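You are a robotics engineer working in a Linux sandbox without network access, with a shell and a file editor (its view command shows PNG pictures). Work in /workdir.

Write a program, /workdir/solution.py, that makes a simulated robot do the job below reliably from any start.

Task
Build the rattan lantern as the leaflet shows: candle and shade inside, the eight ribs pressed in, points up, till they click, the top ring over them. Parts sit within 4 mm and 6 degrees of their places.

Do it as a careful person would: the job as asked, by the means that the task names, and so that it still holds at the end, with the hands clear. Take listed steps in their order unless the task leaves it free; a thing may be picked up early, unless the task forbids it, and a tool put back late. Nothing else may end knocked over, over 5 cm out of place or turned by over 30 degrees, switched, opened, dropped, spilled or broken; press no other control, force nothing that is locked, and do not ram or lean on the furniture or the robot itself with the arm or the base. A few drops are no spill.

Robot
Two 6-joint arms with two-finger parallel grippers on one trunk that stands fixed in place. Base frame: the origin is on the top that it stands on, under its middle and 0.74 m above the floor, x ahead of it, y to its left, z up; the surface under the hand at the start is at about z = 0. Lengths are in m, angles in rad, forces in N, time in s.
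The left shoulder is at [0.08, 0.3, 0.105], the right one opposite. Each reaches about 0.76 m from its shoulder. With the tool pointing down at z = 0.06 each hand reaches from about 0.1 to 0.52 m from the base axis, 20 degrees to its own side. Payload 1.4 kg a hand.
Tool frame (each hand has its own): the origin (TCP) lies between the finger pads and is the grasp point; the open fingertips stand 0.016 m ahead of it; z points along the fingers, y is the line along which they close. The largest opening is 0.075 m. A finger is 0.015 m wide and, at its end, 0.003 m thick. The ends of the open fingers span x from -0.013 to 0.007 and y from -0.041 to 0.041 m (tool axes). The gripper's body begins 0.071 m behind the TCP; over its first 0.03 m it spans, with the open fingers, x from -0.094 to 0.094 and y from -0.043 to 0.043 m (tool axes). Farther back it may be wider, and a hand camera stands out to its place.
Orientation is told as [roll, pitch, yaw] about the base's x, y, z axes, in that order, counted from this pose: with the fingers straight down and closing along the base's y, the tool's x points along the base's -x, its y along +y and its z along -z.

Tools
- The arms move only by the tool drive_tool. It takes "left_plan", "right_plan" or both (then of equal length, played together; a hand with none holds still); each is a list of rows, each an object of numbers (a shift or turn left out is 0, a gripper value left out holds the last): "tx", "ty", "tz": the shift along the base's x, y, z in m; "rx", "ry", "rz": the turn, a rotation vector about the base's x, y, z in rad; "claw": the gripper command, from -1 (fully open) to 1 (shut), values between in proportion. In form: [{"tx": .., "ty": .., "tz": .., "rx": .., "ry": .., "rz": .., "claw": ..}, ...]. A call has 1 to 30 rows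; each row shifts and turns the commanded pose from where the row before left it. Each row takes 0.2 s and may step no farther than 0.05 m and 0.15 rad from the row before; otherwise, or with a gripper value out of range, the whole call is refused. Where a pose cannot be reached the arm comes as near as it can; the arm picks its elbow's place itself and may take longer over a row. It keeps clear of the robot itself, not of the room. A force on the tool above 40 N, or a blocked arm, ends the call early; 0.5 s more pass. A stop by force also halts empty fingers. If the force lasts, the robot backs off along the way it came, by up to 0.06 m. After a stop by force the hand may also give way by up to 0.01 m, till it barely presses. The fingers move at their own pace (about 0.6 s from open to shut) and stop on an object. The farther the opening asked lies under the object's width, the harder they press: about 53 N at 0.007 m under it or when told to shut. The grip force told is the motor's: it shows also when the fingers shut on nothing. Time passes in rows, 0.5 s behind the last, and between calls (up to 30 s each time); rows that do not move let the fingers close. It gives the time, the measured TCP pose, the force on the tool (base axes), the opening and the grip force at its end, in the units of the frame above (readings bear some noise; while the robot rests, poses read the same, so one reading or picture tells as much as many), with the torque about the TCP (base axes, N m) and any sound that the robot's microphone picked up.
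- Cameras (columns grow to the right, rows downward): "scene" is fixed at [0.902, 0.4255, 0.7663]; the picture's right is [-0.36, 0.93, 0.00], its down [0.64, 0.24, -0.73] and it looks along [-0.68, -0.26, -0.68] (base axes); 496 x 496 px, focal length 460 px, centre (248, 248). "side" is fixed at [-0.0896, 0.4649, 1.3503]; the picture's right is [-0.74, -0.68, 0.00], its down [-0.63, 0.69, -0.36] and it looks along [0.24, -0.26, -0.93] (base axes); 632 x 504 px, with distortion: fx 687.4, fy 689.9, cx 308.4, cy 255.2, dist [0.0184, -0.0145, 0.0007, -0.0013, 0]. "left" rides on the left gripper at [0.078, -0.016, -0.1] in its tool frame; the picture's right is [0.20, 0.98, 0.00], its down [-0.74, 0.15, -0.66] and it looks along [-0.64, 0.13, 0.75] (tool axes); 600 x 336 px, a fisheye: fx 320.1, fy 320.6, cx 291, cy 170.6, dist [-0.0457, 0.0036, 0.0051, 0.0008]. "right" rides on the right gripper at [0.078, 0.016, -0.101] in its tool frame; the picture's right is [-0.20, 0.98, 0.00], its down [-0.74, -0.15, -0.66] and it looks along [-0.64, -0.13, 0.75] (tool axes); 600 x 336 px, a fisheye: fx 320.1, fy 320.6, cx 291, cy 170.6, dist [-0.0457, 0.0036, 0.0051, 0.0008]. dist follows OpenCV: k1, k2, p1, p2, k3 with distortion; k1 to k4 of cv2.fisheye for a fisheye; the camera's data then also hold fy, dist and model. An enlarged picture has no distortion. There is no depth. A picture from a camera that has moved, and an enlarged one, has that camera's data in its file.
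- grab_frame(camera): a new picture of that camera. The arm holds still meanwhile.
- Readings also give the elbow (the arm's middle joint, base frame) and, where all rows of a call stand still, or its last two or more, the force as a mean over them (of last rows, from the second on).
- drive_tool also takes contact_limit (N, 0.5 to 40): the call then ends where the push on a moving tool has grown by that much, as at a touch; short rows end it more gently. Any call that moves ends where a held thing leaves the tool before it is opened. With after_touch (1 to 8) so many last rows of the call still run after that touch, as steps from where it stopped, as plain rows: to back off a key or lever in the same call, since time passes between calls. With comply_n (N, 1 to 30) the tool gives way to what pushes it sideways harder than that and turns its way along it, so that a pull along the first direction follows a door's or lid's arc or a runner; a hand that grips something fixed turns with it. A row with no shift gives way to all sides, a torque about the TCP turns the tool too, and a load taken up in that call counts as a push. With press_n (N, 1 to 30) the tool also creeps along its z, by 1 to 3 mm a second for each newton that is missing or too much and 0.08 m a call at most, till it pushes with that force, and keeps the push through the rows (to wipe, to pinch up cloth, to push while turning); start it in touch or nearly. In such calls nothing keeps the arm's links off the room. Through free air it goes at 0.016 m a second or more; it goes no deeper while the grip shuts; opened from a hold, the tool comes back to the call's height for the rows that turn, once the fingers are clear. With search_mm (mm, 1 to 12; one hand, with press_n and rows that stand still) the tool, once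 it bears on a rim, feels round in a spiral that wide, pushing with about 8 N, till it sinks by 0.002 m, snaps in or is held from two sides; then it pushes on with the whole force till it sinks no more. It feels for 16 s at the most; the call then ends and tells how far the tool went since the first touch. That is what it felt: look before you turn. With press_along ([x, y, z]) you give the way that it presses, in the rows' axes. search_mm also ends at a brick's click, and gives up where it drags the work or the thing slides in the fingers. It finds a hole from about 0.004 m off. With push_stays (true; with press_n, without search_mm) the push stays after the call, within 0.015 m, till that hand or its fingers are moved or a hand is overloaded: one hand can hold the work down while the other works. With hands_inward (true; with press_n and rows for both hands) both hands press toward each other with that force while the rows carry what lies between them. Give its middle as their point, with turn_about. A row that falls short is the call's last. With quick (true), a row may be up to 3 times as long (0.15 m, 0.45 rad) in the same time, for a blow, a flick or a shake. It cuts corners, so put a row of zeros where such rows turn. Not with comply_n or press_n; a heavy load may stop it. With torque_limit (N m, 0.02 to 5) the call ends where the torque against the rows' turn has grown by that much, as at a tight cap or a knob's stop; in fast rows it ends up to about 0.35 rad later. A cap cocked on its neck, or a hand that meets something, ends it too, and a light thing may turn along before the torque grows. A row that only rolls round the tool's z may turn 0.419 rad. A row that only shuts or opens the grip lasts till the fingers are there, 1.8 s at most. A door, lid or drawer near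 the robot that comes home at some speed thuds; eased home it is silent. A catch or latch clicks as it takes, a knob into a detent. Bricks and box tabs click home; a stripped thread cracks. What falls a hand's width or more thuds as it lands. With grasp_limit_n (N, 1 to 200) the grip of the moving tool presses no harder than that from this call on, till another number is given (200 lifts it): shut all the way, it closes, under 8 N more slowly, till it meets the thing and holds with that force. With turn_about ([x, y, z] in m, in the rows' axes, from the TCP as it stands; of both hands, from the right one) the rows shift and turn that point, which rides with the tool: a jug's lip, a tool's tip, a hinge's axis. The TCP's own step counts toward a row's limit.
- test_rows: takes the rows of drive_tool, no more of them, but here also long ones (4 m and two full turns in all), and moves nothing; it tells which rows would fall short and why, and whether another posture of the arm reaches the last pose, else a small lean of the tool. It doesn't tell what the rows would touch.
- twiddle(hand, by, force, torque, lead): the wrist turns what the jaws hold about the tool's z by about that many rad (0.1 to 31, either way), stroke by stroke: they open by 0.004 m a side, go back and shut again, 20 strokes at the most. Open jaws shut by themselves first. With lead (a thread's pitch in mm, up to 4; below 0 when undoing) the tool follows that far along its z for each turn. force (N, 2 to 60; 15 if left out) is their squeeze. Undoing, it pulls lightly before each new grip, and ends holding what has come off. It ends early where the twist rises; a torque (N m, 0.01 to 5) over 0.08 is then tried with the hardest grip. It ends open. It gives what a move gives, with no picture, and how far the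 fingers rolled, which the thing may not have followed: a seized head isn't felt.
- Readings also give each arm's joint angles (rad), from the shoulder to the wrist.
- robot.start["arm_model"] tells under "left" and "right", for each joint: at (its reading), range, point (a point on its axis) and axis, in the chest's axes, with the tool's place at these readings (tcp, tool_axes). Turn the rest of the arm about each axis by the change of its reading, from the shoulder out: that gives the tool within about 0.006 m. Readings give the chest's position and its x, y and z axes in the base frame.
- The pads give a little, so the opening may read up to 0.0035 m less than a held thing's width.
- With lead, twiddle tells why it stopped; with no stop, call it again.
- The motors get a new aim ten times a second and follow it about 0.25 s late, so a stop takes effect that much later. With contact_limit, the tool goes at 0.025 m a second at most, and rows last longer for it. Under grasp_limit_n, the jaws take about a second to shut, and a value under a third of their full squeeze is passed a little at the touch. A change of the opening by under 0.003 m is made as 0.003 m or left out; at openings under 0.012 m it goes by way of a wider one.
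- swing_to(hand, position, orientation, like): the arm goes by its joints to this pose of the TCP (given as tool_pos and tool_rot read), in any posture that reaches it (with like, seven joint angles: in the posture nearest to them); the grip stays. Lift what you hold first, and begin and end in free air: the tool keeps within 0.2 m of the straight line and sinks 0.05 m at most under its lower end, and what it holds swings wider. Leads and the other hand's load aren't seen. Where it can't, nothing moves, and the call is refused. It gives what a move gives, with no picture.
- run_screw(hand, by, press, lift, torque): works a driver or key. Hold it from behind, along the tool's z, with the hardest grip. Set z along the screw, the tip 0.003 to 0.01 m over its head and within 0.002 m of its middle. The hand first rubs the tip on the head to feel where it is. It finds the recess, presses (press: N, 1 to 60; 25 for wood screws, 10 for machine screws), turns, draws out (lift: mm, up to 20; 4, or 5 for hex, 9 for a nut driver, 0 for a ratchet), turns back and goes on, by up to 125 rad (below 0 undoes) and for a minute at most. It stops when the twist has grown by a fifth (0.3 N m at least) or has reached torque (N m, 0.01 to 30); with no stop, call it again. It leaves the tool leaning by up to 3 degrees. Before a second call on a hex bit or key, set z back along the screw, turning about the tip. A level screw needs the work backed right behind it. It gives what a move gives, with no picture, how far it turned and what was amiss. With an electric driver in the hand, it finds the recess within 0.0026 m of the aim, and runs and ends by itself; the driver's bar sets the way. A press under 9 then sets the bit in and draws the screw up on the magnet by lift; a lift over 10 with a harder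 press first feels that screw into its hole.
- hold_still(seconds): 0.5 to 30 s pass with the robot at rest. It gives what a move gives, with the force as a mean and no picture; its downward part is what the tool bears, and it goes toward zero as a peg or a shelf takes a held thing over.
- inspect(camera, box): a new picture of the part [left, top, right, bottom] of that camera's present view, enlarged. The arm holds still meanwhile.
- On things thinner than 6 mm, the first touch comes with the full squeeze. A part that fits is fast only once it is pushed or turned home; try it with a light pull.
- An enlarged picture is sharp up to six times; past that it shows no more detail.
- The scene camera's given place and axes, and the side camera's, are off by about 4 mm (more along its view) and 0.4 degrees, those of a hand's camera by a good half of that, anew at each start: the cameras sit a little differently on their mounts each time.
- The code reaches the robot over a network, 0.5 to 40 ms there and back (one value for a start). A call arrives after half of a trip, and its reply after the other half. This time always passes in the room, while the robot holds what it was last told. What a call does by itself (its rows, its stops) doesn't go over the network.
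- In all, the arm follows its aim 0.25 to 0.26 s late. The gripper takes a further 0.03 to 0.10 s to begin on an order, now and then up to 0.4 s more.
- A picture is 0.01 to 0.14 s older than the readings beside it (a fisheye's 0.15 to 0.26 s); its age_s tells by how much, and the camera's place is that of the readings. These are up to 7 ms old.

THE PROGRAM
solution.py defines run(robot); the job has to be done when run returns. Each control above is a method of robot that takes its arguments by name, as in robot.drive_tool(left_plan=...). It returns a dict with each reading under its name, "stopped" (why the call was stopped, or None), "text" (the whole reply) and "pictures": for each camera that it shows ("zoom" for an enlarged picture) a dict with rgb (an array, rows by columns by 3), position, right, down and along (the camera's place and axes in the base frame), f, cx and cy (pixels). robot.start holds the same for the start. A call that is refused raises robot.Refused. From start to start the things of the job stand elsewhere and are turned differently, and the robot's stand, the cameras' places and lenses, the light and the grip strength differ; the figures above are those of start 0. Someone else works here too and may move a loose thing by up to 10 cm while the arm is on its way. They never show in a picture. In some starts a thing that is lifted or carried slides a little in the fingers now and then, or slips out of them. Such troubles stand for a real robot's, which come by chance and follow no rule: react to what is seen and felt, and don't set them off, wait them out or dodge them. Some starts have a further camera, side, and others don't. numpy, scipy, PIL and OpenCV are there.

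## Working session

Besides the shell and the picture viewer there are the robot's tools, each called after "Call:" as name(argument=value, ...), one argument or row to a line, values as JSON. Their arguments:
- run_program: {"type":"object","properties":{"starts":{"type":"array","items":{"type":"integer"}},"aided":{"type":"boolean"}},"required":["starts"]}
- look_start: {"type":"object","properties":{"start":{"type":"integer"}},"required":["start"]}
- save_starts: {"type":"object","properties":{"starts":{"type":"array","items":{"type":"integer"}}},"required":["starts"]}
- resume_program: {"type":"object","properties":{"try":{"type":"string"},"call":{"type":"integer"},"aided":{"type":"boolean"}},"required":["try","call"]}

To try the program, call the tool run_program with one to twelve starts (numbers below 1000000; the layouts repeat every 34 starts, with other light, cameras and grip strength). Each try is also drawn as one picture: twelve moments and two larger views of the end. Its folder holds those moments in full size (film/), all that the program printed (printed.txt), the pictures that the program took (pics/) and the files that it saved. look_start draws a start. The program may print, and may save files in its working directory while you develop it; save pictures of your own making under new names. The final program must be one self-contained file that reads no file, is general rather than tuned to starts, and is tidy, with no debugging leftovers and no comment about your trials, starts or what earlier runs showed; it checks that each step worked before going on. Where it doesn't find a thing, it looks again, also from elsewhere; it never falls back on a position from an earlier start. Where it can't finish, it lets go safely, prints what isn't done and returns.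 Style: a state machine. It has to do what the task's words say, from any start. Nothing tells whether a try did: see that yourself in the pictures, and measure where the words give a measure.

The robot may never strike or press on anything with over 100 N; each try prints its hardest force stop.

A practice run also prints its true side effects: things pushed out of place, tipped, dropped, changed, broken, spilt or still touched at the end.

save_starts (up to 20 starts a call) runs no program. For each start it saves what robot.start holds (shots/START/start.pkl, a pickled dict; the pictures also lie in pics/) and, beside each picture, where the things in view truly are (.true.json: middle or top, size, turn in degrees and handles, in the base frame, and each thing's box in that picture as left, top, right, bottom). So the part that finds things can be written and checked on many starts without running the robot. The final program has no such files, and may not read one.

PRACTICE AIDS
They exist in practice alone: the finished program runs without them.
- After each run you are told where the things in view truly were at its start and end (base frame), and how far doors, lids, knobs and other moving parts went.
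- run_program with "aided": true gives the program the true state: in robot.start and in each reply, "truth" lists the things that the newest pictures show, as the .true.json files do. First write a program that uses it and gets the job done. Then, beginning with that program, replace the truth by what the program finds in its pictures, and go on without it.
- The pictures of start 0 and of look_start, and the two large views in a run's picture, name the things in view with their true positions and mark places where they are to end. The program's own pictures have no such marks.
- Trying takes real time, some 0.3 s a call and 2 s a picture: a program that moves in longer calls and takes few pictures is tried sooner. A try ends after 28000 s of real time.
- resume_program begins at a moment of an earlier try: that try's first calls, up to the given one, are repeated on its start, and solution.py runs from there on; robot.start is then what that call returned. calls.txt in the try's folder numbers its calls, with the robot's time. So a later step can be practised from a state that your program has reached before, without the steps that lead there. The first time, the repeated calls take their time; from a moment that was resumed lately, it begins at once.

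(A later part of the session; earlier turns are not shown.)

```bash
cd /workdir && cat src/b_view.py src/b_wkit.py
```

```text
# ---------------------------------------------------------------- pictures

# Mixes of the logarithms of red, green and blue.
LIGHT, RED, WARM, BROWN, WHITE = range(5)
CHANNELS = np.array([[0.5, 0.5, 0], [2.5, -2.5, 0], [1.2, 0.3, -1.5], [2, -1, -1],
                     [-1.5, -0.4, 2.4]], np.float32)


def camera_pose(picture):
    axes = np.transpose([picture["right"], picture["down"], picture["along"]])
    return Pose(picture["position"], squared_up(axes))


def sample(image, uv):
    """The image's values at an array of places."""
    flat = np.asarray(uv, np.float32).reshape(-1, 2)
    count = len(flat)
    flat = np.resize(flat, (count // 1024 + 1, 1024, 2))
    values = cv2.remap(image, flat, None, cv2.INTER_LINEAR, borderMode=cv2.BORDER_REPLICATE)
    return values.reshape(-1, *image.shape[2:])[:count].reshape(uv.shape[:-1] + image.shape[2:])


class Lens:
    def __init__(self, picture):
        self.size = np.array(picture["rgb"].shape[1::-1])
        self.f = np.array([picture["f"], picture.get("fy", picture["f"])])
        self.centre = np.array([picture["cx"], picture["cy"]]) - 0.5
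        self.dist, self.model = picture.get("dist"), picture.get("model")

    def project(self, local):
        xy, z, k = local[..., :2], local[..., 2:], self.dist
        if self.model == "fisheye":
            r = norm(xy, axis=-1, keepdims=True) + 1e-12
            t = np.minimum(np.arctan2(r, z), 1.4)
            xy = xy / r * t * np.polyval([k[3], k[2], k[1], k[0], 1], t * t)
        else:
            xy = xy / np.maximum(z, 1e-3)
            if k is not None:
                r2 = np.minimum((xy ** 2).sum(-1, keepdims=True), 1.5)
                slant = np.array([k[3], k[2]])
                xy = (xy * (np.polyval([k[4], k[1], k[0], 1], r2) + 2 * (xy @ slant)[..., None])
                      + r2 * slant)
        return xy * self.f + self.centre

    def ray(self, uv):
        """The direction in which a pixel looks."""
        xy = np.zeros(uv.shape)
        for _ in range(3):
            xy += (uv - self.project(self.ideal_ray(xy))) / self.f
        return self.ideal_ray(xy)

    def ideal_ray(self, xy):
        r = norm(xy, axis=-1, keepdims=True)
        t = r if self.model == "fisheye" else np.arctan(r)
        return np.concatenate([unit(xy) * np.sin(t), np.cos(t)], -1)

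    def inside(self, uv, margin=2):
        return ((uv >= margin) & (uv <= self.size - 1 - margin)).all(-1)


class View:
    """A picture, the best guess of its camera's pose with its covariance, and the arms in it."""

    def __init__(self, name, picture, pose, doubt, angles, arms):
        self.name, self.pose, self.doubt, self.angles, self.arms = name, pose, doubt, angles, arms
        self.rgb, self.lens = picture["rgb"], Lens(picture)
        self.log = np.log(cv2.GaussianBlur(self.rgb.astype(np.float32), (0, 0), 0.6) + 8)
        self.slope_maps = {}

    @property
    def tint(self):
        red, green, blue = cv2.split(self.log)
        return np.dstack([red - green, green - blue, green])

    @cached_property
    def clear(self):
        return self.free_of(self.arms, 5)

    def free_of(self, solids, step):
        """A picture that is 0 where one of the solids lies along the line of sight, else 1."""
        size = self.lens.size
        centres = [(np.arange(n) + 0.5) * side / n - 0.5 for side, n in zip(size, size // step)]
        ends = self.pose.at(3 * self.lens.ray(np.dstack(np.meshgrid(*centres))))
        return cv2.resize(np.float32(~hidden_by(solids, ends, self.pose.p)), tuple(size))

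    def project(self, points, pose=None):
        return self.lens.project((pose or self.pose).local(points))

    def blur_at(self, point):
        """How far off, by the camera's doubt and the pixels' size, it may show a point."""
        lever = lever_of(point[None], self.pose.p)[0]
        return np.hypot(np.sqrt(np.trace(lever @ self.doubt @ lever.T) / 3),
                        norm(point - self.pose.p) / self.lens.f[0])

    def slopes(self, channel, blur):
        """A channel's gradient, scaled so that a step of height h reads h."""
        blur = 2 ** (round(2 * np.log2(max(blur, 1.0))) / 2)
        if (channel, blur) not in self.slope_maps:
            if len(self.slope_maps) > 8:
                del self.slope_maps[next(iter(self.slope_maps))]
            smooth = cv2.GaussianBlur(self.log @ CHANNELS[channel], (0, 0), blur)
            gain = 2.5 * np.hypot(blur, 1.0)
            self.slope_maps[channel, blur] = np.dstack(np.gradient(smooth)[::-1]) * np.float32(gain)
        return self.slope_maps[channel, blur]


# ---------------------------------------------------------------- fitting outlines

class Edge:
    """Points of an outline, across which a channel rises (sign 1), falls (-1) or just changes (0)."""

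    def __init__(self, points, along, outward, channel, sign, slack=0.0003):
        self.points, self.channel, self.sign, self.slack = points, channel, sign, slack
        self.along = np.broadcast_to(along, points.shape)
        self.outward = np.broadcast_to(outward, points.shape)

    def only(self, keep):
        return Edge(self.points[keep], self.along[keep], self.outward[keep],
                    self.channel, self.sign, self.slack)


def circle(pose, radius, height, count, *look):
    out = heading(np.arange(count) * 2 * np.pi / count)
    return Edge(pose.at(radius * out + height * UP), np.cross(UP, out) @ pose.R.T, out @ pose.R.T, *look)


def arc(pose, radius, height, count, eye, near, *look):
    """The half of a circle that faces the eye (near), or the other half."""
    edge = circle(pose, radius, height, count, *look)
    facing = (edge.outward * unit(eye - edge.points)).sum(1)
    return edge.only(facing > 0.1 if near else facing < -0.1)


def collar(pose, radius, height, count, eye, near, way, *look):
    """An arc that is crossed along the cylinder, upward (way 1) or downward (-1)."""
    edge = arc(pose, radius, height, count, eye, near, *look)
    return Edge(edge.points, edge.along, way * pose.z, *look)


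def end(pose, radius, height, count, eye, way, *look):
    """The outline of a cylinder's upper (way 1) or lower (-1) end."""
    turned_away = way * (pose.local(eye)[2] - height) < 0
    return collar(pose, radius, height, count, eye, turned_away, way, *look)


def flanks(pose, radii, heights, count, eye, *look):
    """The two straight sides of a cylinder or cone as the eye sees them."""
    local, radii = pose.local(eye), np.broadcast_to(radii, 2)
    level = radii[0] + (radii[1] - radii[0]) * (local[2] - heights[0]) / (heights[1] - heights[0])
    spread = np.arccos(np.clip(level / norm(local[:2]), -0.95, 0.95))
    edges = []
    for out in heading(bearing(local) + np.array([-spread, spread])):
        low, high = pose.at(np.outer(radii, out) + np.outer(heights, UP))
        edges.append(Edge(np.linspace(low, high, count), unit(high - low), pose.R @ out, *look))
    return edges


def padded(edge, thickness, eye):
    """The outline of a round wire that is laid along the edge, on its outward side."""
    across = unit(np.cross(edge.along, eye - edge.points))
    across *= np.sign((across * edge.outward).sum(1, keepdims=True))
    return Edge(edge.points + thickness * across, edge.along, across, edge.channel, edge.sign, edge.slack)


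def root_of(covariance):
    values, vectors = np.linalg.eigh(covariance)
    return vectors * np.sqrt(np.maximum(values, 0))


def spread_of(xy=0.0, z=0.0, tilt=0.0, spin=0.0):
    return np.diag([xy, xy, z, tilt, tilt, spin]) ** 2


def lever_of(points, centre):
    """How points move with a shift and a turn about the centre."""
    turning = np.cross(np.eye(3)[:, None], points - centre).transpose(1, 2, 0)
    return np.concatenate([np.broadcast_to(np.eye(3), turning.shape), turning], 2)


class Trace:
    """An edge as it should appear in one view, linear in the unknowns of a fit."""

    def __init__(self, index, view, edge, eye, motion, mask):
        self.index, self.view, self.edge, self.mask = index, view, edge, mask
        self.uv = view.project(edge.points, eye)
        moved = view.project(edge.points + 1e-5 * np.eye(3)[:, None], eye)
        gain = ((moved - self.uv) / 1e-5).transpose(1, 2, 0)
        along = unit(np.einsum("nij,nj->ni", gain, edge.along))
        normal = along[:, ::-1] * [1, -1]
        side = np.einsum("ni,nij,nj->n", normal, gain, edge.outward)
        self.normal = normal * ((edge.sign or 1) * np.sign(side))[:, None]
        self.scale = norm(np.einsum("ni,nij->nj", normal, gain), axis=1).mean()
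        self.J = gain @ motion

    def rows(self, size):
        """How far each point moves across the edge, in metres, with each unknown."""
        rows, eye = np.zeros((len(self.uv), size)), 6 * self.index + 6
        rows[:, np.r_[:6, eye:eye + 6]] = np.einsum("ni,nij->nj", self.normal, self.J) / self.scale
        return rows

    def contrast(self, uv, blur):
        slopes = sample(self.view.slopes(self.edge.channel, blur), uv)
        contrast = (slopes * self.normal).sum(-1) * self.view.lens.inside(uv)
        if self.edge.sign == 0:
            contrast = 0.7 * np.abs(contrast)
        return contrast if self.mask is None else contrast * sample(self.mask, uv)

    def scores(self, steps, blur):
        shifts = (steps @ self.J.reshape(-1, steps.shape[1]).T).reshape(len(steps), -1, 2)
        contrast = self.contrast(self.uv + shifts, blur * self.scale)
        return np.maximum(np.tanh(contrast / 0.2), -0.3).sum(1)

    def offsets(self, width):
        """Per point, how far off (in metres) the best edge lies, and its contrast."""
        pixels = max(width * self.scale, 2.5)
        s = np.linspace(-pixels, pixels, 21)
        profile = self.contrast(self.uv + s[:, None, None] * self.normal, pixels / 4)
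        k = np.clip((profile * (1 - 0.4 * (s / pixels) ** 2)[:, None]).argmax(0), 1, 19)
        before, peak, after = (profile[k + d, np.arange(len(k))] for d in (-1, 0, 1))
        fine = (before - after) / np.minimum(2 * (before - 2 * peak + after), -1e-9)
        offset = (s[k] + np.clip(fine, -2, 2) * (s[1] - s[0])) / self.scale
        return offset, np.where(np.abs(fine) < 2, peak, 0)


class Fit:
    """Finds a shape's pose in some views, while the cameras may shift within their doubt.

    shape(pose, eye) lists the edges that an eye at that place sees. The arms and the solids
    may hide some of them; where the twins of the shape show, the pictures are ignored.
    """

    def __init__(self, views, shape, pose, doubt, solids=(), twins=(), grain=0.003):
        self.views, self.shape, self.solids, self.guess = views, shape, list(solids), pose
        self.masks = [view.free_of(twins, 4) if twins else None for view in views]
        self.roots = [root_of(doubt)] + [root_of(view.doubt) for view in views]
        self.u = np.zeros(6 * len(self.roots))
        self.search(grain)
        for width in (0.7, 0.4, 0.25, 0.2):
            self.refine(width * grain)
        self.pose = self.poses()[0]

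    def poses(self):
        guesses = [self.guess] + [view.pose for view in self.views]
        return [guess.nudged(root @ u)
                for guess, root, u in zip(guesses, self.roots, self.u.reshape(-1, 6))]

    def traces(self):
        pose, *eyes = self.poses()
        found = []
        for k, (view, eye, mask) in enumerate(zip(self.views, eyes, self.masks)):
            edges = self.shape(pose, eye.p)
            points = np.vstack([edge.points for edge in edges])
            uv = view.project(points, eye)
            visible = view.lens.inside(uv) & ~hidden_by(view.arms + self.solids, points, eye.p)
            if mask is not None:
                visible &= sample(mask, uv) > 0.5
            for edge, keep in zip(edges, np.split(visible, np.cumsum([len(e.points) for e in edges]))):
                if keep.sum() < 3:
                    continue
                edge = edge.only(keep)
                motion = np.dstack([lever_of(edge.points, pose.p) @ self.roots[0],
                                    -lever_of(edge.points, eye.p) @ self.roots[k + 1]])
                found.append(Trace(k, view, edge, eye, motion, mask))
        return found

    def search(self, grain):
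        """Draw many poses, keep those that the edges favour, and narrow down on them."""
        random, size = np.random.default_rng(0), len(self.u)
        tries = min(len(self.views), 5)
        best, firmness, count = self.u[None], 0.7 * np.eye(size), 3000
        for blur, kept in ((1.0, 60), (0.7, 30), (0.5, 15), (0.35, 8), (0.25, 1)):
            traces = self.traces()
            if not traces:
                return
            # Each pose is tried with several shifts of each camera, and keeps the best of them.
            noise = random.standard_normal((int(count / tries ** 0.7), size))
            cloud = best[np.arange(len(noise)) % len(best)] + noise @ root_of(np.linalg.inv(firmness)).T
            cloud = np.tile(np.vstack([best, cloud]), (tries, 1, 1))
            wobble = root_of(np.linalg.inv(firmness[6:, 6:]))
            cloud[1:, :, 6:] += random.standard_normal(cloud[1:, :, 6:].shape) @ wobble.T
            cloud = cloud.reshape(tries, -1, len(self.roots), 6)
            merits = -0.002 * (cloud ** 2).sum(-1) / np.r_[1, [len(self.views)] * len(self.views)]
            points = sum(len(trace.uv) for trace in traces)
            for t in traces:
                steps = (cloud - self.u.reshape(-1, 6))[:, :, [0, t.index + 1]].reshape(-1, 12)
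                merits[..., t.index + 1] += t.scores(steps, blur * grain).reshape(tries, -1) / points
            cloud = np.take_along_axis(cloud, merits.argmax(0)[None, ..., None], 0).reshape(-1, size)
            best, count = cloud[np.argsort(-merits.max(0).sum(-1))[:kept]], 900
            self.u = best[0]
            across = np.vstack([trace.rows(size) for trace in traces])
            firmness = across.T @ across / points / (0.35 * blur * grain) ** 2 + 4 * np.eye(size)

    def refine(self, width):
        traces, size = self.traces(), len(self.u)
        self.H, self.b = np.zeros((size, size)), np.zeros(size)
        self.seen, self.expected = np.zeros(len(self.views)), np.zeros(len(self.views))
        if traces:
            rows, offsets, weights, widths, owner = [], [], [], [], []
            for t in traces:
                offset, contrast = t.offsets(width)
                slack = np.hypot(t.edge.slack, 0.5 / t.scale)
                rows.append(t.rows(size))
                offsets.append(offset)
                clear = np.clip(contrast / 0.05 - 1, 0, 1)
                weights.append([clear, clear * min(1, 8 / len(offset)) / slack ** 2])
                widths.append(np.full(len(offset), max(width / 2, slack)))
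                owner.append(np.full(len(offset), t.index))
            rows, offsets, widths, owner = map(np.concatenate, (rows, offsets, widths, owner))
            clear, weights = np.concatenate(weights, axis=1)
            step = np.zeros(size)
            for _ in range(4):
                misfit = (offsets - rows @ step) / widths
                w = weights / (1 + misfit ** 2) ** 2
                self.H, pull = (rows.T * w) @ rows, (rows.T * w) @ offsets
                step = np.linalg.solve(self.H + np.eye(size), pull - self.u)
            self.b = pull + self.H @ self.u
            self.u = self.u + step
            self.seen = np.bincount(owner, clear * (np.abs(misfit) < 1.5), len(self.views))
            self.expected = np.bincount(owner, minlength=len(self.views))
        firmness = self.H + np.eye(size)
        self.doubt = self.roots[0] @ np.linalg.inv(firmness)[:6, :6] @ self.roots[0].T
        self.eye_doubts = [root @ np.linalg.inv(firmness[k:k + 6, k:k + 6]) @ root.T
                           for k, root in zip(range(6, size, 6), self.roots[1:])]
        self.support = self.seen.sum() / max(self.expected.sum(), 30)
        self.supports = np.sort(self.seen / np.maximum(self.expected, 30))[::-1]

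    @property
    def proof(self):
        """The share of the outline that shows in the three best views."""
        return self.supports[:3].sum() / 3

    def sighting(self):
        """What the only view alone says of its camera: a pose and its information."""
        H, back = self.H[6:, 6:], np.linalg.inv(self.roots[1])
        u = np.linalg.solve(H + 1e-3 * np.eye(6), self.b[6:])
        return self.views[0].pose.nudged(self.roots[1] @ u), back.T @ H @ back


# ---------------------------------------------------------------- the kit
# A part's pose is the middle of its underside, with z along its axis.

BOARD = 0.009
BASE_RADIUS, BASE_HEIGHT, BASE_HOLE, HOLE_DEPTH = 0.074, 0.0215, 0.00625, 0.013
COLLAR_INNER, COLLAR_OUTER, COLLAR_HEIGHT = 0.0239, 0.0384, 0.0057
HOLES = 0.057 * heading(np.arange(8) * np.pi / 4)
CANDLE_RADIUS, CANDLE_HEIGHT, FLAME_TOP = 0.023, 0.058, 0.075
SHADE_RIM, SHADE_WIRE, SHADE_HEIGHT = 0.043, 0.0025, 0.105
RIB_RADIUS, RIB_LENGTH, RIB_SHOULDER, RIB_POINT = 0.00585, 0.149, 0.14, 0.0027
RIB_BAND = (0.0295, 0.0437)
RING_RADIUS, RING_BORE, RING_HEIGHT, RING_HOLE = 0.074, 0.036, 0.016, 0.0067


def base_shape(pose, eye):
    top, rim = BASE_HEIGHT, BASE_HEIGHT + COLLAR_HEIGHT
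    return [*(circle(pose @ Pose(hole), BASE_HOLE, top, 16, LIGHT, 1, 0.0002) for hole in HOLES),
            arc(pose, COLLAR_OUTER, rim, 48, eye, False, RED, -1),
            arc(pose, COLLAR_INNER, rim, 32, eye, True, RED, 1),
            arc(pose, BASE_RADIUS - 0.0002, top - 0.0007, 64, eye, False, WARM, -1),
            arc(pose, BASE_RADIUS, 0.0006, 48, eye, True, WARM, -1, 0.0005)]


def candle_shape(pose, eye):
    """Faces that are turned up are bright; the others may be darker than the board."""
    bevel, lying, above = 0.0015, pose.tilt > 1, pose.local(eye)[2] - CANDLE_HEIGHT
    rim = CANDLE_RADIUS - bevel, CANDLE_HEIGHT - bevel
    edges = [padded(end(pose, *rim, 36, eye, 1, WHITE, 0 if lying else -1), bevel, eye),
             end(pose, CANDLE_RADIUS - 0.0003, 0, 24, eye, -1, WHITE, 0),
             *flanks(pose, CANDLE_RADIUS, (0.004, CANDLE_HEIGHT - 0.006), 10, eye, WHITE, 0)]
    if above > 0:
        edges.append(collar(pose, CANDLE_RADIUS - 0.0005, CANDLE_HEIGHT - 0.0005, 36, eye, True, -1,
                            LIGHT, 0 if lying else -1, 0.0007))
    if above > -CANDLE_HEIGHT:
        edges += flanks(pose, (0.0034, 0.001), (FLAME_TOP - 0.009, FLAME_TOP - 0.002), 5, eye, WHITE, 1)
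    return edges


def shade_shape(pose, eye):
    way = 1 if pose.local(eye)[2] > SHADE_HEIGHT / 2 else -1
    near, far = (SHADE_WIRE, SHADE_HEIGHT - SHADE_WIRE)[::-way]
    outer = circle(pose, SHADE_RIM, near, 40, LIGHT, -1)
    inner = Edge(outer.points, outer.along, -outer.outward, LIGHT, -1)
    rims = outer, inner, end(pose, SHADE_RIM, far, 40, eye, -way, LIGHT, -1, 0.0008)
    weave = SHADE_RIM + SHADE_WIRE - 0.0003, (0.01, SHADE_HEIGHT - 0.01)
    return [*(padded(rim, SHADE_WIRE, eye) for rim in rims), *flanks(pose, *weave, 14, eye, WARM, -1, 0.0006)]


def rib_waist(pose, eye):
    low, high = RIB_BAND
    return [collar(pose, RIB_RADIUS, low, 16, eye, True, 1, BROWN, -1, 0.0005),
            collar(pose, RIB_RADIUS + 0.0003, high, 16, eye, True, 1, BROWN, 1, 0.0005),
            *flanks(pose, RIB_RADIUS, (HOLE_DEPTH + 0.002, low - 0.002), 6, eye, BROWN, -1)]


def rib_shape(pose, eye):
    look = eye, BROWN, -1
    return [*rib_waist(pose, eye),
            end(pose, RIB_RADIUS, 0, 16, eye, -1, BROWN, -1, 0.0005),
            end(pose, RIB_POINT, RIB_LENGTH, 12, eye, 1, BROWN, -1),
            *flanks(pose, RIB_RADIUS, (0.001, HOLE_DEPTH), 5, *look),
            *flanks(pose, RIB_RADIUS, (RIB_BAND[1] + 0.003, 0.09), 9, *look),
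            *flanks(pose, RIB_RADIUS, (0.094, RIB_SHOULDER - 0.002), 9, *look),
            *flanks(pose, (RIB_RADIUS, RIB_POINT), (RIB_SHOULDER, RIB_LENGTH), 4, *look)]


def ring_shape(pose, eye):
    if pose.local(eye)[2] < RING_HEIGHT / 2:
        pose = RING.flipped(pose)
    low, high = 0.0012, RING_HEIGHT - 0.0012
    return [*(circle(pose @ Pose(hole), RING_HOLE, RING_HEIGHT, 12, LIGHT, 1, 0.0002) for hole in HOLES),
            arc(pose, RING_RADIUS, high, 64, eye, False, WARM, -1),
            arc(pose, RING_RADIUS, low, 48, eye, True, WARM, -1),
            arc(pose, RING_BORE, high, 40, eye, True, WARM, 1),
            arc(pose, RING_BORE, low, 40, eye, False, WARM, 1)]


class Kind:
    """What a sort of part looks like.

    tint bounds its colour against the board's: log red over green, green over blue, and green.
    Between the heights in band it has another colour; more than lit under its top it is in shadow.
    spin is the doubt of its turn about its axis when it is first seen, if that matters.
    """

    def __init__(self, name, shape, radius, height, tint, bore=None, band=(0, 0), spin=0.0, lit=9.0):
        self.name, self.shape, self.tint, self.lit = name, shape, np.array(tint, np.float32).T, lit
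        self.radius, self.height, self.bore, self.band, self.spin = radius, height, bore, band, spin

    def solid(self, pose, margin=0.0):
        bore = self.bore and self.bore - margin
        return Drum(pose, self.radius + margin, -margin, self.height + margin, bore)

    def bulk(self, pose):
        """What it fills as seen from most sides: a deep tube looks solid."""
        return Drum(pose, self.radius, 0, self.height, self.bore if self.height < self.radius else None)

    def middle(self, pose):
        return pose.at(self.height / 2 * UP)

    def flipped(self, pose):
        return pose @ Pose(self.height * UP, about(AHEAD, np.pi))

    def rims(self, pose, heights=None):
        """Points round it at these heights, or at its ends."""
        angle, height = grid(np.arange(8) * np.pi / 4, (0, self.height) if heights is None else heights)
        return pose.at(self.radius * heading(angle) + height[:, None] * UP)

    def balls(self, pose):
        """It as balls (x, y, z, radius)."""
        radius = 0.01 if self.bore else self.radius
        heights = np.linspace(radius / 2, self.height - radius / 2, int(self.height / 2.5 / radius) + 2)
        around = np.arange(16) * np.pi / 8 if self.bore else [0]
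        angle, height = grid(around, heights)
        centres = (self.radius - radius / 2) * bool(self.bore) * heading(angle) + height[:, None] * UP
        return np.c_[pose.at(centres), np.full(len(centres), radius)]


WOOD = [(0.02, 0.24), (0.07, 0.6), (-0.5, 9)]
BASE = Kind("base", base_shape, BASE_RADIUS, BASE_HEIGHT, WOOD, spin=0.25)
CANDLE = Kind("candle", candle_shape, CANDLE_RADIUS, CANDLE_HEIGHT,
              [(-0.16, 0.05), (-0.3, -0.03), (-0.2, 9)], lit=0.016)
SHADE = Kind("shade", shade_shape, SHADE_RIM + SHADE_WIRE, SHADE_HEIGHT,
             [(-0.06, 0.16), (0.07, 0.6), (-9, 9)], bore=SHADE_RIM - SHADE_WIRE)
RIB = Kind("rib", rib_shape, RIB_RADIUS, RIB_LENGTH, [(0.22, 9), (0.14, 9), (-9, 0.2)], band=RIB_BAND)
RING = Kind("ring", ring_shape, RING_RADIUS, RING_HEIGHT, WOOD, bore=RING_BORE, spin=0.25)
```

```bash
cd /workdir && cat src/b_xfind.py src/c_arm.py
```

```text
# ---------------------------------------------------------------- finding parts

STANDING, FALLEN = (0, 0.08), (np.pi / 2, 0.3)


def board_tint(views, board):
    """The colour of these points of the board, as the views of one camera show it."""
    tints = []
    for view in views:
        uv = view.project(board)
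        tints.append(sample(view.tint, uv)[view.lens.inside(uv) & (sample(view.clear, uv) > 0.5)])
    tints = np.vstack(tints)
    return np.median(tints if len(tints) > 20 else views[0].tint.reshape(-1, 3), axis=0)


def base_places(view):
    """Where on the board the view shows a dark red collar on a light disc, the likeliest first."""
    step = 0.002
    x, y = np.mgrid[0.05:0.65:step, -0.7:0.7:step]
    uv = view.project(np.dstack([x, y, 0 * x + BOARD + BASE_HEIGHT + COLLAR_HEIGHT / 2]))
    reach = int(BASE_RADIUS / step) - 4
    r = step * norm(np.mgrid[-reach:reach + 1, -reach:reach + 1], axis=0)
    disc = np.float32(r < reach * step)
    collar = disc * ((r > COLLAR_INNER) & (r < COLLAR_OUTER))
    pattern = collar / collar.sum() - (disc - collar) / (disc - collar).sum()
    score = np.full(x.shape, np.inf)
    for channel, sign in (RED, 1), (LIGHT, -1):
        image = sign * sample(view.log @ CHANNELS[channel], uv) * view.lens.inside(uv)
        contrast, mean, square = (cv2.filter2D(values, -1, kernel) for values, kernel in (
            (image, pattern), (image, disc / disc.sum()), (image ** 2, disc / disc.sum())))
        score = np.minimum(score, contrast / np.sqrt(np.abs(square - mean ** 2) + 0.01))
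    peaks = (score == cv2.dilate(score, np.ones((31, 31)))) & (score > 0.6)
    return np.c_[x[peaks], y[peaks], 0 * x[peaks] + BOARD][np.argsort(-score[peaks])]


def spaced(places, merits, spacing):
    """The best entry of each box of this size, the best first."""
    order = np.argsort(-merits)
    first = np.unique(np.floor(places[order] / spacing) @ [1, 1e3, 1e6], return_index=True)[1]
    return order[np.sort(first)]


class Volume:
    """The space over the table in cells, each telling how much like a kind the views show it."""

    CELL, CORNER, SIZE = 0.004, np.array([-0.02, -0.736, 0.0]), np.array([176, 368, 48])

    def __init__(self, views, kind, board):
        total, count = np.zeros((2, *self.SIZE[::-1]), np.float32)
        y, x = np.mgrid[2:self.SIZE[1]:4, 2:self.SIZE[0]:4]
        usual = {name: board_tint([view for view in views if view.name == name], board)
                 for name in {view.name for view in views}}
        for view in views:
            tint = view.tint - usual[view.name]
            inside = np.minimum(tint - kind.tint[0], kind.tint[1] - tint) / [0.06, 0.06, 0.3]
            likeness = np.clip(inside + 0.5, 0, 1).prod(-1)
            image = np.float32(np.dstack([likeness * view.clear, view.clear]))
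            image /= 1 + (view.blur_at(board.mean(0)) / 0.006) ** 4
            for level in range(self.SIZE[2]):
                coarse = self.CORNER + self.CELL * np.dstack([x, y, 0 * x + level + 0.5])
                uv = cv2.resize(np.float32(view.project(coarse)), None, fx=4, fy=4)
                seen = cv2.remap(image, uv, None, cv2.INTER_LINEAR)
                total[level] += seen[..., 0]
                count[level] += seen[..., 1]
        self.kind, self.cells = kind, np.pad((total / (count + 0.5)).T ** 2, 1)
        self.random = np.random.default_rng(len(views))
        self.reach = np.array([kind.radius, kind.radius, kind.height / 2]) + 0.012
        points = self.random.uniform(-self.reach, self.reach, (8000, 3))
        heights = points[:, 2] + kind.height / 2
        depth = kind.bulk(Pose(-kind.height / 2 * UP)).distance(points)
        banded = (heights > kind.band[0]) & (heights < kind.band[1])
        self.body = points[(depth < -0.0015) & ~banded][:90]
        self.halo = np.vstack([points[(depth > 0.005) & (depth < 0.012)][:80],
                               points[(depth < -0.0015) & banded][:6],
                               np.outer([-1, -0.96, 0.96, 1], self.reach * UP)])

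    def at(self, points):
        index = np.clip(((points - self.CORNER) / self.CELL + 1).astype(int), 0, self.SIZE + 1)
        return self.cells[index[..., 0], index[..., 1], index[..., 2]]

    def merit(self, centred, tilt):
        """How well a body fills likely cells, stands out, and rests as such things do."""
        body, halo = centred.at(self.body), centred.at(self.halo)
        low, top = body[..., 2].min(-1), body[..., 2].max(-1, keepdims=True)
        filled, around = (np.average(self.at(points), -1, np.maximum(
            1 - np.abs(points[..., 2] - top) / self.kind.lit, 0.03)) for points in (body, halo))
        return (filled - around - 10 * np.abs(low - np.clip(low, 0, 0.045))
                - 2 * np.maximum(low - BOARD - 0.004, 0) - 0.02 * np.abs(centred.tilt - tilt[0]) / tilt[1])

    def candidates(self, taken, tilt):
        """Merits and poses outside the taken solids, the best first; tilt is a mean and a scatter."""
        random, count = self.random, 30000
        cells = np.argwhere(self.cells > 0.1)
        places = self.CORNER + self.CELL * (cells - 0.5)
        weights = np.float64(self.cells[tuple(cells.T)]) ** 2
        for solid in taken:
            weights *= solid.distance(places) > 0.004
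        if weights.sum() == 0:
            return []
        axes = about(heading(random.uniform(0, 2 * np.pi, count)), random.normal(*tilt, count))
        poses = Pose(random.choice(places, count, p=weights / weights.sum()), axes)
        poses = poses @ Pose(-random.choice(self.body, count))
        freedom = np.r_[[1] * 3, [1 / self.reach.max()] * 3]
        for kept, step, rounds in (1500, 0.005, 12), (300, 0.003, 25), (80, 0.002, 30):
            merits = self.merit(poses, tilt)
            best = spaced(poses.p, merits, 4 * step)[:kept]
            p, R, merits = poses.p[best], poses.R[best], merits[best]
            for _ in range(rounds):
                jitter = random.normal(0, step, (len(p), 6)) * freedom
                jitter[:, :3] += random.normal(0, 2 * step, (len(p), 1)) * R[..., 2]
                tried = Pose(p, R).nudged(jitter * random.random((len(p), 1)))
                scores = self.merit(tried, tilt)
                better = scores > merits
                p[better], R[better], merits[better] = tried.p[better], tried.R[better], scores[better]
            poses = Pose(p, R)
        found, taken = [], list(taken)
        for k in np.argsort(-merits)[:np.count_nonzero(merits > 0.04)]:
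            body, axis = poses[k].at(self.body), poses[k].z * np.sign(poses[k].z[2])
            if all(np.mean(solid.distance(body) < 0.004) < 0.4 for solid in taken):
                pose = Pose(poses[k].p - self.kind.height / 2 * axis, swing(UP, axis))
                found.append((merits[k], pose))
                taken.append(self.kind.bulk(pose))
        return found


# ---------------------------------------------------------------- arm model

class Linkage:
    """An arm's plain geometry, for many poses at once: a turntable, three hinges in a plane,
    a wrist that swings out of that plane, and a roll."""

    STRAIGHT = np.array([0, 0, 0, 0, np.pi / 2, 0])

    def __init__(self, chain):
        tool, P, A = chain.walk(self.STRAIGHT)
        self.limits = chain.limits
        self.signs = np.sign(A[range(6), [2, 1, 1, 1, 0, 2]])
        self.foot = P[0] * [1, 1, 0]
        wrist = np.array([P[5, 0], P[5, 1], P[4, 2]])
        self.tool = Pose(tool.p - wrist)
        links = np.diff([self.foot, P[1], P[2], P[3], wrist], axis=0)
        self.links = links[:, 2] + 1j * links[:, 0]

    def forward(self, q):
        """The hand's pose, and the places of shoulder, elbow, forearm's end and wrist."""
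        a = (q - self.STRAIGHT) * self.signs
        pitch = np.cumsum(a[..., :4] * [0, 1, 1, 1], -1)
        plane = np.cumsum(self.links * np.exp(1j * pitch), -1)[..., None]
        joints = self.foot + plane.real * UP + plane.imag * heading(a[..., :1])
        R = (about(UP, a[..., 0]) @ about(LEFT, pitch[..., 3]) @ about(AHEAD, a[..., 4])
             @ about(UP, a[..., 5]))
        return Pose(joints[..., 3, :], R) @ self.tool, joints

    def inverse(self, hand):
        """The angles for a hand's pose, and the room that is left to the joints' ends."""
        wrist = (hand @ self.tool.inverse).p - self.foot
        azimuth = bearing(wrist)
        R = about(-UP, azimuth) @ hand.R
        pitch = np.arctan2(R[..., 0, 2], R[..., 2, 2])
        post, upper, fore, last = self.links
        span = wrist[..., 2] + 1j * norm(wrist[..., :2], axis=-1) - post - last * np.exp(1j * pitch)
        cosine = (abs(span) ** 2 - abs(upper) ** 2 - abs(fore) ** 2) / (2 * abs(upper * fore))
        bend = np.arccos(np.clip(cosine, -1, 1))
        elbow = bend - np.angle(fore / upper)
        shoulder = np.angle(span / (upper + fore * np.exp(1j * elbow)))
        a = [azimuth, shoulder, elbow, wrap(pitch - shoulder - elbow),
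             -np.arcsin(np.clip(R[..., 1, 2], -1, 1)), np.arctan2(R[..., 1, 0], R[..., 1, 1])]
        q = self.STRAIGHT + np.stack(a, -1) * self.signs
        room = np.minimum(q - self.limits[:, 0], self.limits[:, 1] - q).min(-1)
        return q, np.minimum(room, bend - 0.35)


class Chain:
    """One arm's kinematics: as the motors read it, and as the pictures show it to be.

    The errors are, per joint, a small shift and turn of its axis, a zero offset, a gain
    and a sag under gravity, and last the shift and turn of the camera on its mount.
    """

    MASSES = (1.3, 1.0, 0.4, 0.9)
    STIFFNESS = np.array([340, 340, 480, 14, 14, 14])
    SPREAD = np.r_[[0.012, 0.012, 0.008], [0.007] * 3, ([0.0015] * 3 + [0.005] * 3) * 5,
                   [0.02, 0.02, 0.02, 0.04, 0.04, 0.04], [0.008] * 6,
                   [0.0, 0.002, 0.002, 0.005, 0.005, 0.005], [0.002] * 3, [0.005] * 3]
    PLAY = np.array([0.0004] * 3 + [0.0015] * 3)

    def __init__(self, start, side):
        model, chest = start["arm_model"][side], np.array(start["chest position"])
        self.used = [i for i, (low, high) in enumerate(model["range"]) if high > low]
        self.rest = np.array(model["at"])[self.used]
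        self.limits = np.array(model["range"])[self.used]
        self.points = np.array(model["point"])[self.used] + chest
        self.axes = unit(np.array(model["axis"])[self.used])
        self.tool = Pose(model["tcp"] + chest, squared_up(np.transpose(model["tool_axes"])))
        self.given_mount = self.tool.inverse @ camera_pose(start["pictures"][side])
        self.errors = np.zeros(len(self.SPREAD))
        self.doubt = np.diag(self.SPREAD ** 2)
        self.sightings = []

    def walk(self, q, shifts=None):
        """Tool pose, joint points and joint axes at these angles."""
        R, t = np.eye(3), np.zeros(3)
        points, axes = np.empty((6, 3)), np.empty((6, 3))
        for i in range(6):
            point = self.points[i]
            if shifts is not None:
                bent = R @ turn(shifts[i, 3:])
                t, R = t + R @ (point + shifts[i, :3]) - bent @ point, bent
            points[i], axes[i] = R @ point + t, R @ self.axes[i]
            R = R @ turn(self.axes[i] * (q[i] - self.rest[i]))
            t = points[i] - R @ point
        return Pose(t, R) @ self.tool, points, axes

    def read(self, q):
        return self.walk(q)[0]

    def yielding(self, q):
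        """How far the joints give way for each newton with which the hand pushes down."""
        hand, P, A = self.walk(q)
        return np.cross(A, hand.p - P)[:, 2] / self.STIFFNESS

    def gravity(self, q):
        tool, P, A = self.walk(q)
        middles = np.array([(P[1] + P[2]) / 2, (P[2] + P[3]) / 2, P[4], tool.p - 0.12 * tool.z])
        weights = 9.81 * np.array(self.MASSES) * (np.arange(6)[:, None] <= [1, 2, 3, 5])
        lever = ((middles[None] - P[:, None]) * weights[..., None]).sum(1)
        return A[:, 1] * lever[:, 0] - A[:, 0] * lever[:, 1]

    def bent(self, q):
        e = self.errors
        return self.walk(q + e[36:42] + e[42:48] * (q - self.rest) + e[48:54] * self.gravity(q),
                         e[:36].reshape(6, 6))

    def hand(self, q):
        return self.bent(q)[0]

    @property
    def mount(self):
        return self.given_mount.nudged(self.errors[54:])

    def camera(self, q):
        """The camera's pose, and how its shift and turn depend on the errors."""
        hand, P, A = self.bent(q)
        eye = hand @ self.mount
        J = np.zeros((6, len(self.errors)))
        for i in range(6):
            link = self.link_axes(q, i)
            J[:3, 6 * i:6 * i + 3] = J[3:, 6 * i + 3:6 * i + 6] = link
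            J[:3, 6 * i + 3:6 * i + 6] = -skew(eye.p - P[i]) @ link
        J[:, 36:42] = np.vstack([np.cross(A, eye.p - P).T, A.T])
        J[:, 42:48] = J[:, 36:42] * (q - self.rest)
        J[:, 48:54] = J[:, 36:42] * self.gravity(q)
        J[:3, 54:57] = J[3:, 57:60] = hand.R
        return eye, J

    def link_axes(self, q, joint):
        R = np.eye(3)
        for i in range(joint):
            R = R @ turn(self.axes[i] * (q[i] - self.rest[i]))
        return R

    def camera_doubt(self, q):
        eye, J = self.camera(q)
        return eye, J @ self.doubt @ J.T + np.diag(self.PLAY ** 2)

    def learn(self, q, eye, firmness):
        """Take in that at angles q the camera was seen at this pose, with this information."""
        play = np.diag(self.PLAY ** 2)
        self.sightings.append((q, eye, firmness @ np.linalg.inv(np.eye(6) + play @ firmness)))
        s = self.SPREAD
        for _ in range(2):
            H, b = np.eye(len(s)), np.zeros(len(s))
            for angles, seen, weight in self.sightings:
                expected, J = self.camera(angles)
                H += (J * s).T @ weight @ (J * s)
                b += (J * s).T @ weight @ (expected.gap(seen) + J @ self.errors)
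            inverse = np.linalg.inv(H)
            self.errors = s * (inverse @ b)
        self.doubt = inverse * np.outer(s, s)

    def solve(self, goal, q, true=True, margin=0.0):
        """Angles near q that bring the hand to the goal, or None."""
        scale = np.array([1, 1, 1, 0.25, 0.25, 0.25])
        low, high = self.limits[:, 0] + margin, self.limits[:, 1] - margin
        for _ in range(25):
            hand, P, A = self.bent(q) if true else self.walk(q)
            miss = hand.gap(goal) * scale
            if np.abs(miss).max() < 1e-5:
                return q
            J = np.vstack([np.cross(A, hand.p - P).T, A.T]) * scale[:, None]
            step = np.linalg.solve(J.T @ J + 2e-5 * np.eye(6), J.T @ miss)
            moved = np.clip(q + step * min(1, 0.6 / np.abs(step).max()), low, high)
            if np.abs(moved - q).max() < 1e-5:
                break
            q = moved
        return None
```

```bash
cd /workdir && cat src/d_rig.py
```

```text
# ---------------------------------------------------------------- driving and looking

OPEN_WIDTH = 0.075
ROW_KEYS = ("tx", "ty", "tz", "rx", "ry", "rz")
NO_LOAD = np.zeros((0, 4))

# Balls that fill a finger (x, z, radius) and the rest of the hand (x, y, z, radius), in mm.
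FINGER = np.array([(-2, 14, 2), (5, 14, 2), (-10, 4, 2.5), (-2, 4, 2.5), (5, 4, 2.5),
                   (-20, -7, 3), (-8, -7, 3), (4, -7, 3), (-31, -19, 4), (-19, -19, 4),
                   (-8, -19, 4), (3, -19, 4), (-43, -34, 7), (-28, -34, 7), (-13, -34, 7),
                   (1, -34, 7), (-60, -54, 12), (-32, -54, 12), (-4, -54, 12), (-85, -63, 12)]) / 1e3
PALM = np.array([(x, y, -80, 14) for x in (-82, -56, -30, -5) for y in (-31, 0, 31)]
                + [(-44, 0, z, 32) for z in (-110, -145, -180)] + [(-82, 0, -100, 18)]) / 1e3
LINK_RADII = [0.058] + [0.046] * 8


class Trouble(Exception):
    """A step did not go as planned; the text tells what was seen or felt."""


@dataclass
class Wish:
    """A view that is wanted: of the needed points, from about this distance and elevation (degrees).

    It should show the welcome points too, come from another side than the eyes in unlike,
    and have none of the twins behind the points.
    """
    needed: np.ndarray
    distance: float
    elevation: float
    unlike: tuple = ()
    welcome: tuple = ()
    twins: tuple = ()


class Arm:
    """Poses here are true ones; only aim and reading are in the motors' terms."""

    def __init__(self, rig, side):
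        self.rig, self.side = rig, side
        self.chain = Chain(rig.robot.start, side)
        self.linkage = Linkage(self.chain)
        self.foot = self.linkage.foot
        self.column = Drum(Pose(self.foot), 0.06, 0, 0.25)
        stalk = np.linspace([-0.015, 0, -0.125], self.chain.mount.at([0, 0, -0.011]), 8)
        self.palm = np.vstack([PALM, np.c_[stalk, [0.006] * 7 + [0.02]]])
        self.load, self.lag = NO_LOAD, np.zeros(6)
        self.note(rig.robot.start)
        self.aim = self.reading

    def note(self, reply):
        side = self.side
        self.reading = Pose(reply[side + "_tool_pos"], from_rpy(reply[side + "_tool_rot"]))
        self.width = reply[side + "_grip_width"]
        q = np.array(reply[side + "_joint angles"])[self.chain.used]
        exact = self.chain.solve(self.reading, q, true=False, margin=-0.05)
        self.q = q if exact is None else exact

    @property
    def hand(self):
        return self.chain.hand(self.q)

    @property
    def other(self):
        return self.rig.arms["left" if self.side == "right" else "right"]

    def hand_balls(self, width=None):
        """The hand as balls (x, y, z, radius) in its own frame."""
        x, z, r = FINGER.T
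        y = (self.width if width is None else width) / 2 + r
        return np.vstack([np.c_[x, y, z, r], np.c_[x, -y, z, r], self.palm])

    def balls(self, hands, width=None, load=NO_LOAD):
        """The arm with its hand and a load as centres and radii, for each of these hand poses."""
        joints = self.linkage.forward(self.linkage.inverse(hands)[0])[1]
        shoulder, elbow, knuckle, wrist = np.moveaxis(joints, -2, 0)
        motor = wrist + 0.066 * unit(np.cross(wrist - knuckle, np.cross(UP, wrist - self.foot)))
        links = [*np.linspace(elbow, knuckle, 6), *np.linspace(shoulder, elbow, 5)[2:4], motor]
        own = np.vstack([self.hand_balls(width), load])
        return (np.concatenate([np.stack(links, -2), hands.at(own[:, :3])], -2),
                np.r_[LINK_RADII, own[:, 3]])

    def solid(self, hand=None, load=NO_LOAD):
        return Balls(*self.balls(hand or self.hand, load=load))

    def gaps(self, hands, solids, width=None, load=NO_LOAD):
        """For each hand pose, the balls' centres and their gaps to the solids and the arms' feet."""
        centres, radii = self.balls(hands, width, load)
        gaps = np.min([solid.distance(centres) for solid in [*solids, self.other.column]], axis=0)
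        hand = np.s_[..., len(LINK_RADII):]
        gaps[hand] = np.minimum(gaps, self.column.distance(centres))[hand]
        return centres, gaps - radii

    def clearance(self, hands, solids, width=None, load=NO_LOAD):
        return self.gaps(hands, solids, width, load)[1].min(-1)

    def angles_for(self, hand):
        q = self.chain.solve(hand, self.linkage.inverse(hand)[0])
        if q is None:
            raise Trouble(f"a pose is out of the {self.side} arm's reach")
        return q

    def send(self, aims, opening=None, **options):
        """Command these read poses, one a row, and give the last reply."""
        rows = []
        for aim in aims:
            rows.append(dict(zip(ROW_KEYS, map(float, self.aim.gap(aim)))))
            self.aim = aim
        if opening is not None:
            rows[0]["claw"] = float(np.clip(1 - 2 * opening / OPEN_WIDTH, -1, 1))
        for first in range(0, len(rows), 30):
            reply = self.rig.call("drive_tool", **{self.side + "_plan": rows[first:first + 30]}, **options)
            if reply["stopped"] or "out of reach" in reply["text"]:
                self.aim = self.reading
                raise Trouble(f"the {self.side} arm stopped: {reply['stopped'] or 'out of reach'}")
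        return reply

    def grip(self, opening):
        self.send([self.aim], opening)

    def move(self, *goals, step=0.02, opening=None, touching=False):
        """Go in straight lines through these poses; in free air, learn how far the joints lag."""
        aims = [self.aim]
        for goal in goals:
            start, q = aims[-1], self.angles_for(goal)
            gap = start.gap(self.chain.read(q + self.lag))
            count = int(max(norm(gap[:3]) / step, norm(gap[3:]) / min(0.12, 6 * step))) + 1
            aims += [start.nudged(gap * k / count) for k in range(1, count + 1)]
        reply = self.send(aims[1:], opening)
        if not touching:
            self.lag = np.clip(self.lag + 0.7 * (q - self.q), -0.04, 0.04)
        return reply

    def press(self, goal, forces, done):
        """Push straight down toward the goal, harder step by step till done() holds, and ease off."""
        bias = self.lag
        for k, force in enumerate(forces):
            if done():
                break
            q = self.angles_for(goal.shifted(UP * min(0, self.hand.p[2] - goal.p[2])))
            if k > 0:
                bias = bias + 0.7 * (q - self.q)
            aim = self.chain.read(q + bias - force * self.chain.yielding(self.q))
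            self.send([self.aim.nudged(self.aim.gap(aim) / 2), aim])
        self.move(goal.shifted(UP * (self.hand.p[2] - goal.p[2])), step=0.01, touching=True)

    def touch_down(self):
        """Lower the hand till it or its load meets something."""
        with suppress(Trouble):
            self.send([self.aim.shifted(-depth * UP) for depth in np.arange(1, 31) * 0.01], contact_limit=8)

    def rise(self, height=0.24):
        """Lift the hand over the things on the table, leaning and drawing it back as reach needs."""
        hand = self.hand
        if hand.p[2] < height - 0.02:
            out = heading(bearing(hand.p - self.foot))
            lean, back = grid(rad(np.arange(0, 60, 7)), np.arange(5) * 0.03)
            goals = Pose(hand.p + (height - hand.p[2]) * UP - back[:, None] * out,
                         about(np.cross(out, UP), lean) @ hand.R)
            shortfall = np.maximum(0.2 - self.linkage.inverse(goals)[1], 0)
            self.move(goals[np.argmin(lean + 8 * back + 30 * shortfall)])

    def route(self, goal, solids, width=None):
        """Joint angles between which the arm can sweep freely to the goal, or None."""
        solids = solids + [self.other.solid(load=self.other.load)]
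        ends = self.linkage.inverse(self.hand)[0], self.linkage.inverse(goal)[0]
        low, high = self.linkage.limits.T + [[0.1], [-0.1]]
        places, room = self.gaps(self.linkage.forward(np.array(ends))[0], solids, width, self.load)

        def free(angles):
            """Near an end, each ball may be as close to things as it is there."""
            centres, gaps = self.gaps(self.linkage.forward(angles)[0], solids, width, self.load)
            wanted = (room - 0.003 + 0.15 * norm(centres[:, None] - places, axis=-1)).min(1)
            return (gaps > np.minimum(wanted, 0.022)).all(-1)

        def passable(a, b):
            way = np.linspace(a, b, int(np.abs(b - a).max() / 0.03) + 2)
            return free(way[2::5]).all() and free(way).all()

        if passable(*ends):
            return []
        random = self.rig.random
        for scatter in 0.15, 0.25, 0.4:
            along = random.uniform(-0.1, 1.1, (200, 1))
            nodes = ends[0] + along * (ends[1] - ends[0]) + random.normal(0, scatter, (200, 6)) * SWAY
            nodes = nodes[((nodes > low) & (nodes < high)).all(1)]
            nodes = nodes[self.linkage.inverse(self.linkage.forward(nodes)[0])[1] > 0.1]
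            nodes = np.vstack([ends, nodes[free(nodes)]])
            way = shortest_way(nodes, passable)
            if way is not None:
                return way
        return None

    def travel(self, goal, solids, opening=None):
        """Go to the goal round the solids and the other arm; tell whether there was a way."""
        vias = self.route(goal, solids, max(self.width, opening or 0))
        if vias is None:
            return False
        aims, start, self.lag = [], self.q, np.zeros(6)
        for stop in [*(self.linkage.forward(via)[0] for via in vias), goal]:
            end = self.chain.solve(stop, self.linkage.inverse(stop)[0], margin=0.02)
            if end is None:
                return False
            hands = self.linkage.forward(np.linspace(start, end, 9))[0]
            gaps = np.array([hands[k].gap(hands[k + 1]) for k in range(8)]).reshape(8, 2, 3)
            count = int(8 * (norm(gaps, axis=-1) / [0.035, 0.12]).max()) + 1
            shares = np.r_[0.4, np.arange(1, count), count - 0.3, count] / count
            aims += [self.chain.read(start + (end - start) * share) for share in shares]
            start = end
        self.send(aims, opening)
        if norm(self.hand.p - goal.p) > 0.025:
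            self.aim = self.reading
            raise Trouble(f"the {self.side} arm did not arrive")
        return True

    def vantages(self, wish, screens):
        """Hand poses for the wished view past the screens, the best first, and how much each misses."""
        random, count = self.rig.random, 12000
        needed, distance, elevation = wish.needed, wish.distance, rad(wish.elevation)
        points, middle = np.vstack([needed, *wish.welcome]), np.mean(needed, axis=0)
        lens, mount = self.rig.lenses[self.side], self.chain.mount
        far = distance * np.exp(random.normal(0, 0.22, count))
        high = np.clip(random.normal(elevation, 0.28, count), 0.15, 1.55)
        around, spin = random.uniform(-np.pi, np.pi, (2, count))
        out = np.cos(high)[:, None] * heading(around) + np.sin(high)[:, None] * UP
        rays = lens.ray(random.uniform([0.15, 0.12], [0.85, 0.45], (count, 2)) * lens.size)
        eyes = Pose(middle + far[:, None] * out, about(out, spin) @ swing(rays, -out))
        hands = eyes @ mount.inverse
        angles, room = self.linkage.inverse(hands)
        cost = (2 * np.log(far / distance) ** 2 + (high - elevation) ** 2
                + 0.05 * np.abs(angles - self.q).sum(-1) + 0.05 * (angles[:, 4] - np.pi / 2) ** 2)
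        for eye in wish.unlike:
            cost += np.maximum(out @ unit(eye - middle), 0) ** 4
        keep = np.flatnonzero(room > 0.12)
        keep = keep[np.argsort(cost[keep])[:1200]]
        hands, eyes, cost = hands[keep], eyes[keep], cost[keep]
        local, own = hands.inverse.at(points), self.hand_balls(0)
        seen = (lens.inside(lens.project(mount.local(local)), 15)
                & ~Balls(own[:, :3], own[:, 3]).hides(local, mount.p)
                & ~hidden_by(screens, points, eyes.p[:, None])
                & ~hidden_by(wish.twins, 3 * points - 2 * eyes.p[:, None], eyes.p[:, None]))
        missed = 1 - seen[:, :len(needed)].mean(1)
        order = np.argsort(cost + 4 * missed + 1.5 * (1 - seen.mean(1)))
        return hands[order], missed[order]

    def go_to_any(self, hands, solids, margin, opening=None):
        """Travel to the first of these poses that is free and has a way; tell whether one had."""
        crowd, tried = solids + [self.other.solid(load=self.other.load)], 0
        for first in range(0, len(hands.p), 60):
            some = hands[first:first + 60]
            for k in np.flatnonzero(self.clearance(some, crowd, opening) > margin):
                if self.travel(some[k], solids, opening):
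                    return True
                tried += 1
                if tried == 3:
                    return False
        return False

    def rests(self):
        """Poses in which the arm is drawn back and up, the outward ones first."""
        azimuth, reach = grid(rad(np.array([30, 50, 10, 70, -10, -30, -50])), [0.22, 0.3])
        azimuth = azimuth * np.sign(self.foot[1])
        return Pose(self.foot + reach[:, None] * heading(azimuth) + 0.28 * UP, tool_axes(azimuth, rad(38)))


SWAY = np.array([0.7, 1, 1, 1, 0.5, 0.5])


def shortest_way(nodes, passable):
    """The nodes on a short way from the first to the second, testing only the steps it needs."""
    lengths = norm((nodes[:, None] - nodes) / SWAY, axis=-1)
    costs, sure = lengths + lengths ** 2 / 3 + 0.3, set()
    for _ in range(40):
        before, way = dijkstra(costs, indices=1, return_predecessors=True)[1], [0]
        while way[-1] > 1 or len(way) == 1:
            way.append(before[way[-1]])
        if way[-1] != 1:
            return None
        for a, b in zip(way, way[1:]):
            if (a, b) not in sure and not passable(nodes[a], nodes[b]):
                costs[a, b] = costs[b, a] = np.inf
                break
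            sure.add((a, b))
        else:
            return list(nodes[way[1:-1]])
    return None


class Rig:
    """The robot with its two arms and its cameras."""

    def __init__(self, robot):
        self.robot, self.random, self.clicks = robot, np.random.default_rng(0), 0
        self.arms = {side: Arm(self, side) for side in ("left", "right")}
        pictures = robot.start["pictures"]
        self.lenses = {name: Lens(picture) for name, picture in pictures.items()}
        self.fixed = {name: (camera_pose(picture), spread_of(0.005, 0.005, 0.007, 0.007))
                      for name, picture in pictures.items() if name not in self.arms}

    def call(self, control, **arguments):
        """Use a control, note the readings, and keep count of the push fits that are heard to be home."""
        reply = getattr(self.robot, control)(**arguments)
        for arm in self.arms.values():
            if arm.side + "_tool_pos" in reply:
                arm.note(reply)
        heard = reply.get("heard") or ""
        self.clicks += heard.count("snap") - heard.count("pop")
        return reply

    def eye(self, name):
        if name in self.fixed:
            return self.fixed[name]
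        arm = self.arms[name]
        return arm.chain.camera_doubt(arm.q)

    def solids(self):
        return [arm.solid() for arm in self.arms.values()]

    def sees(self, name, points, screens):
        """The share of these points that the camera has in plain sight."""
        eye, lens = self.eye(name)[0], self.lenses[name]
        return np.mean(lens.inside(lens.project(eye.local(points)))
                       & ~hidden_by(self.solids() + screens, points, eye.p))

    def view(self, name, picture):
        angles = self.arms[name].q if name in self.arms else None
        return View(name, picture, *self.eye(name), angles, self.solids())

    def frame(self, name):
        return self.view(name, self.call("grab_frame", camera=name)["pictures"][name])

    def zoom(self, name, points, margin=0.01):
        """An enlarged view of the space round these points."""
        eye, lens = self.eye(name)[0], self.lenses[name]
        cloud = np.reshape(points, (-1, 1, 3)) + margin * np.vstack([np.eye(3), -np.eye(3)])
        uv = np.clip(lens.project(eye.local(cloud.reshape(-1, 3))), 0, lens.size)
        low, high = uv.min(0), uv.max(0)
        side = np.minimum(max((high - low).max(), lens.size.max() / 6), lens.size)
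        low = np.clip((low + high - side) / 2, 0, lens.size - side)
        box = [int(v) for v in (*low, *(low + side))]
        return self.view(name, self.call("inspect", camera=name, box=box)["pictures"]["zoom"])

    def learn(self, fit):
        """Better a camera's pose from a fit of its one view to something that is known."""
        view = fit.views[0]
        eye, firmness = fit.sighting()
        if view.name in self.arms:
            self.arms[view.name].chain.learn(view.angles, eye, firmness)
        else:
            pose, doubt = self.fixed[view.name]
            doubt = np.linalg.inv(np.linalg.inv(doubt) + firmness)
            self.fixed[view.name] = pose.nudged(doubt @ firmness @ pose.gap(eye)), doubt
```

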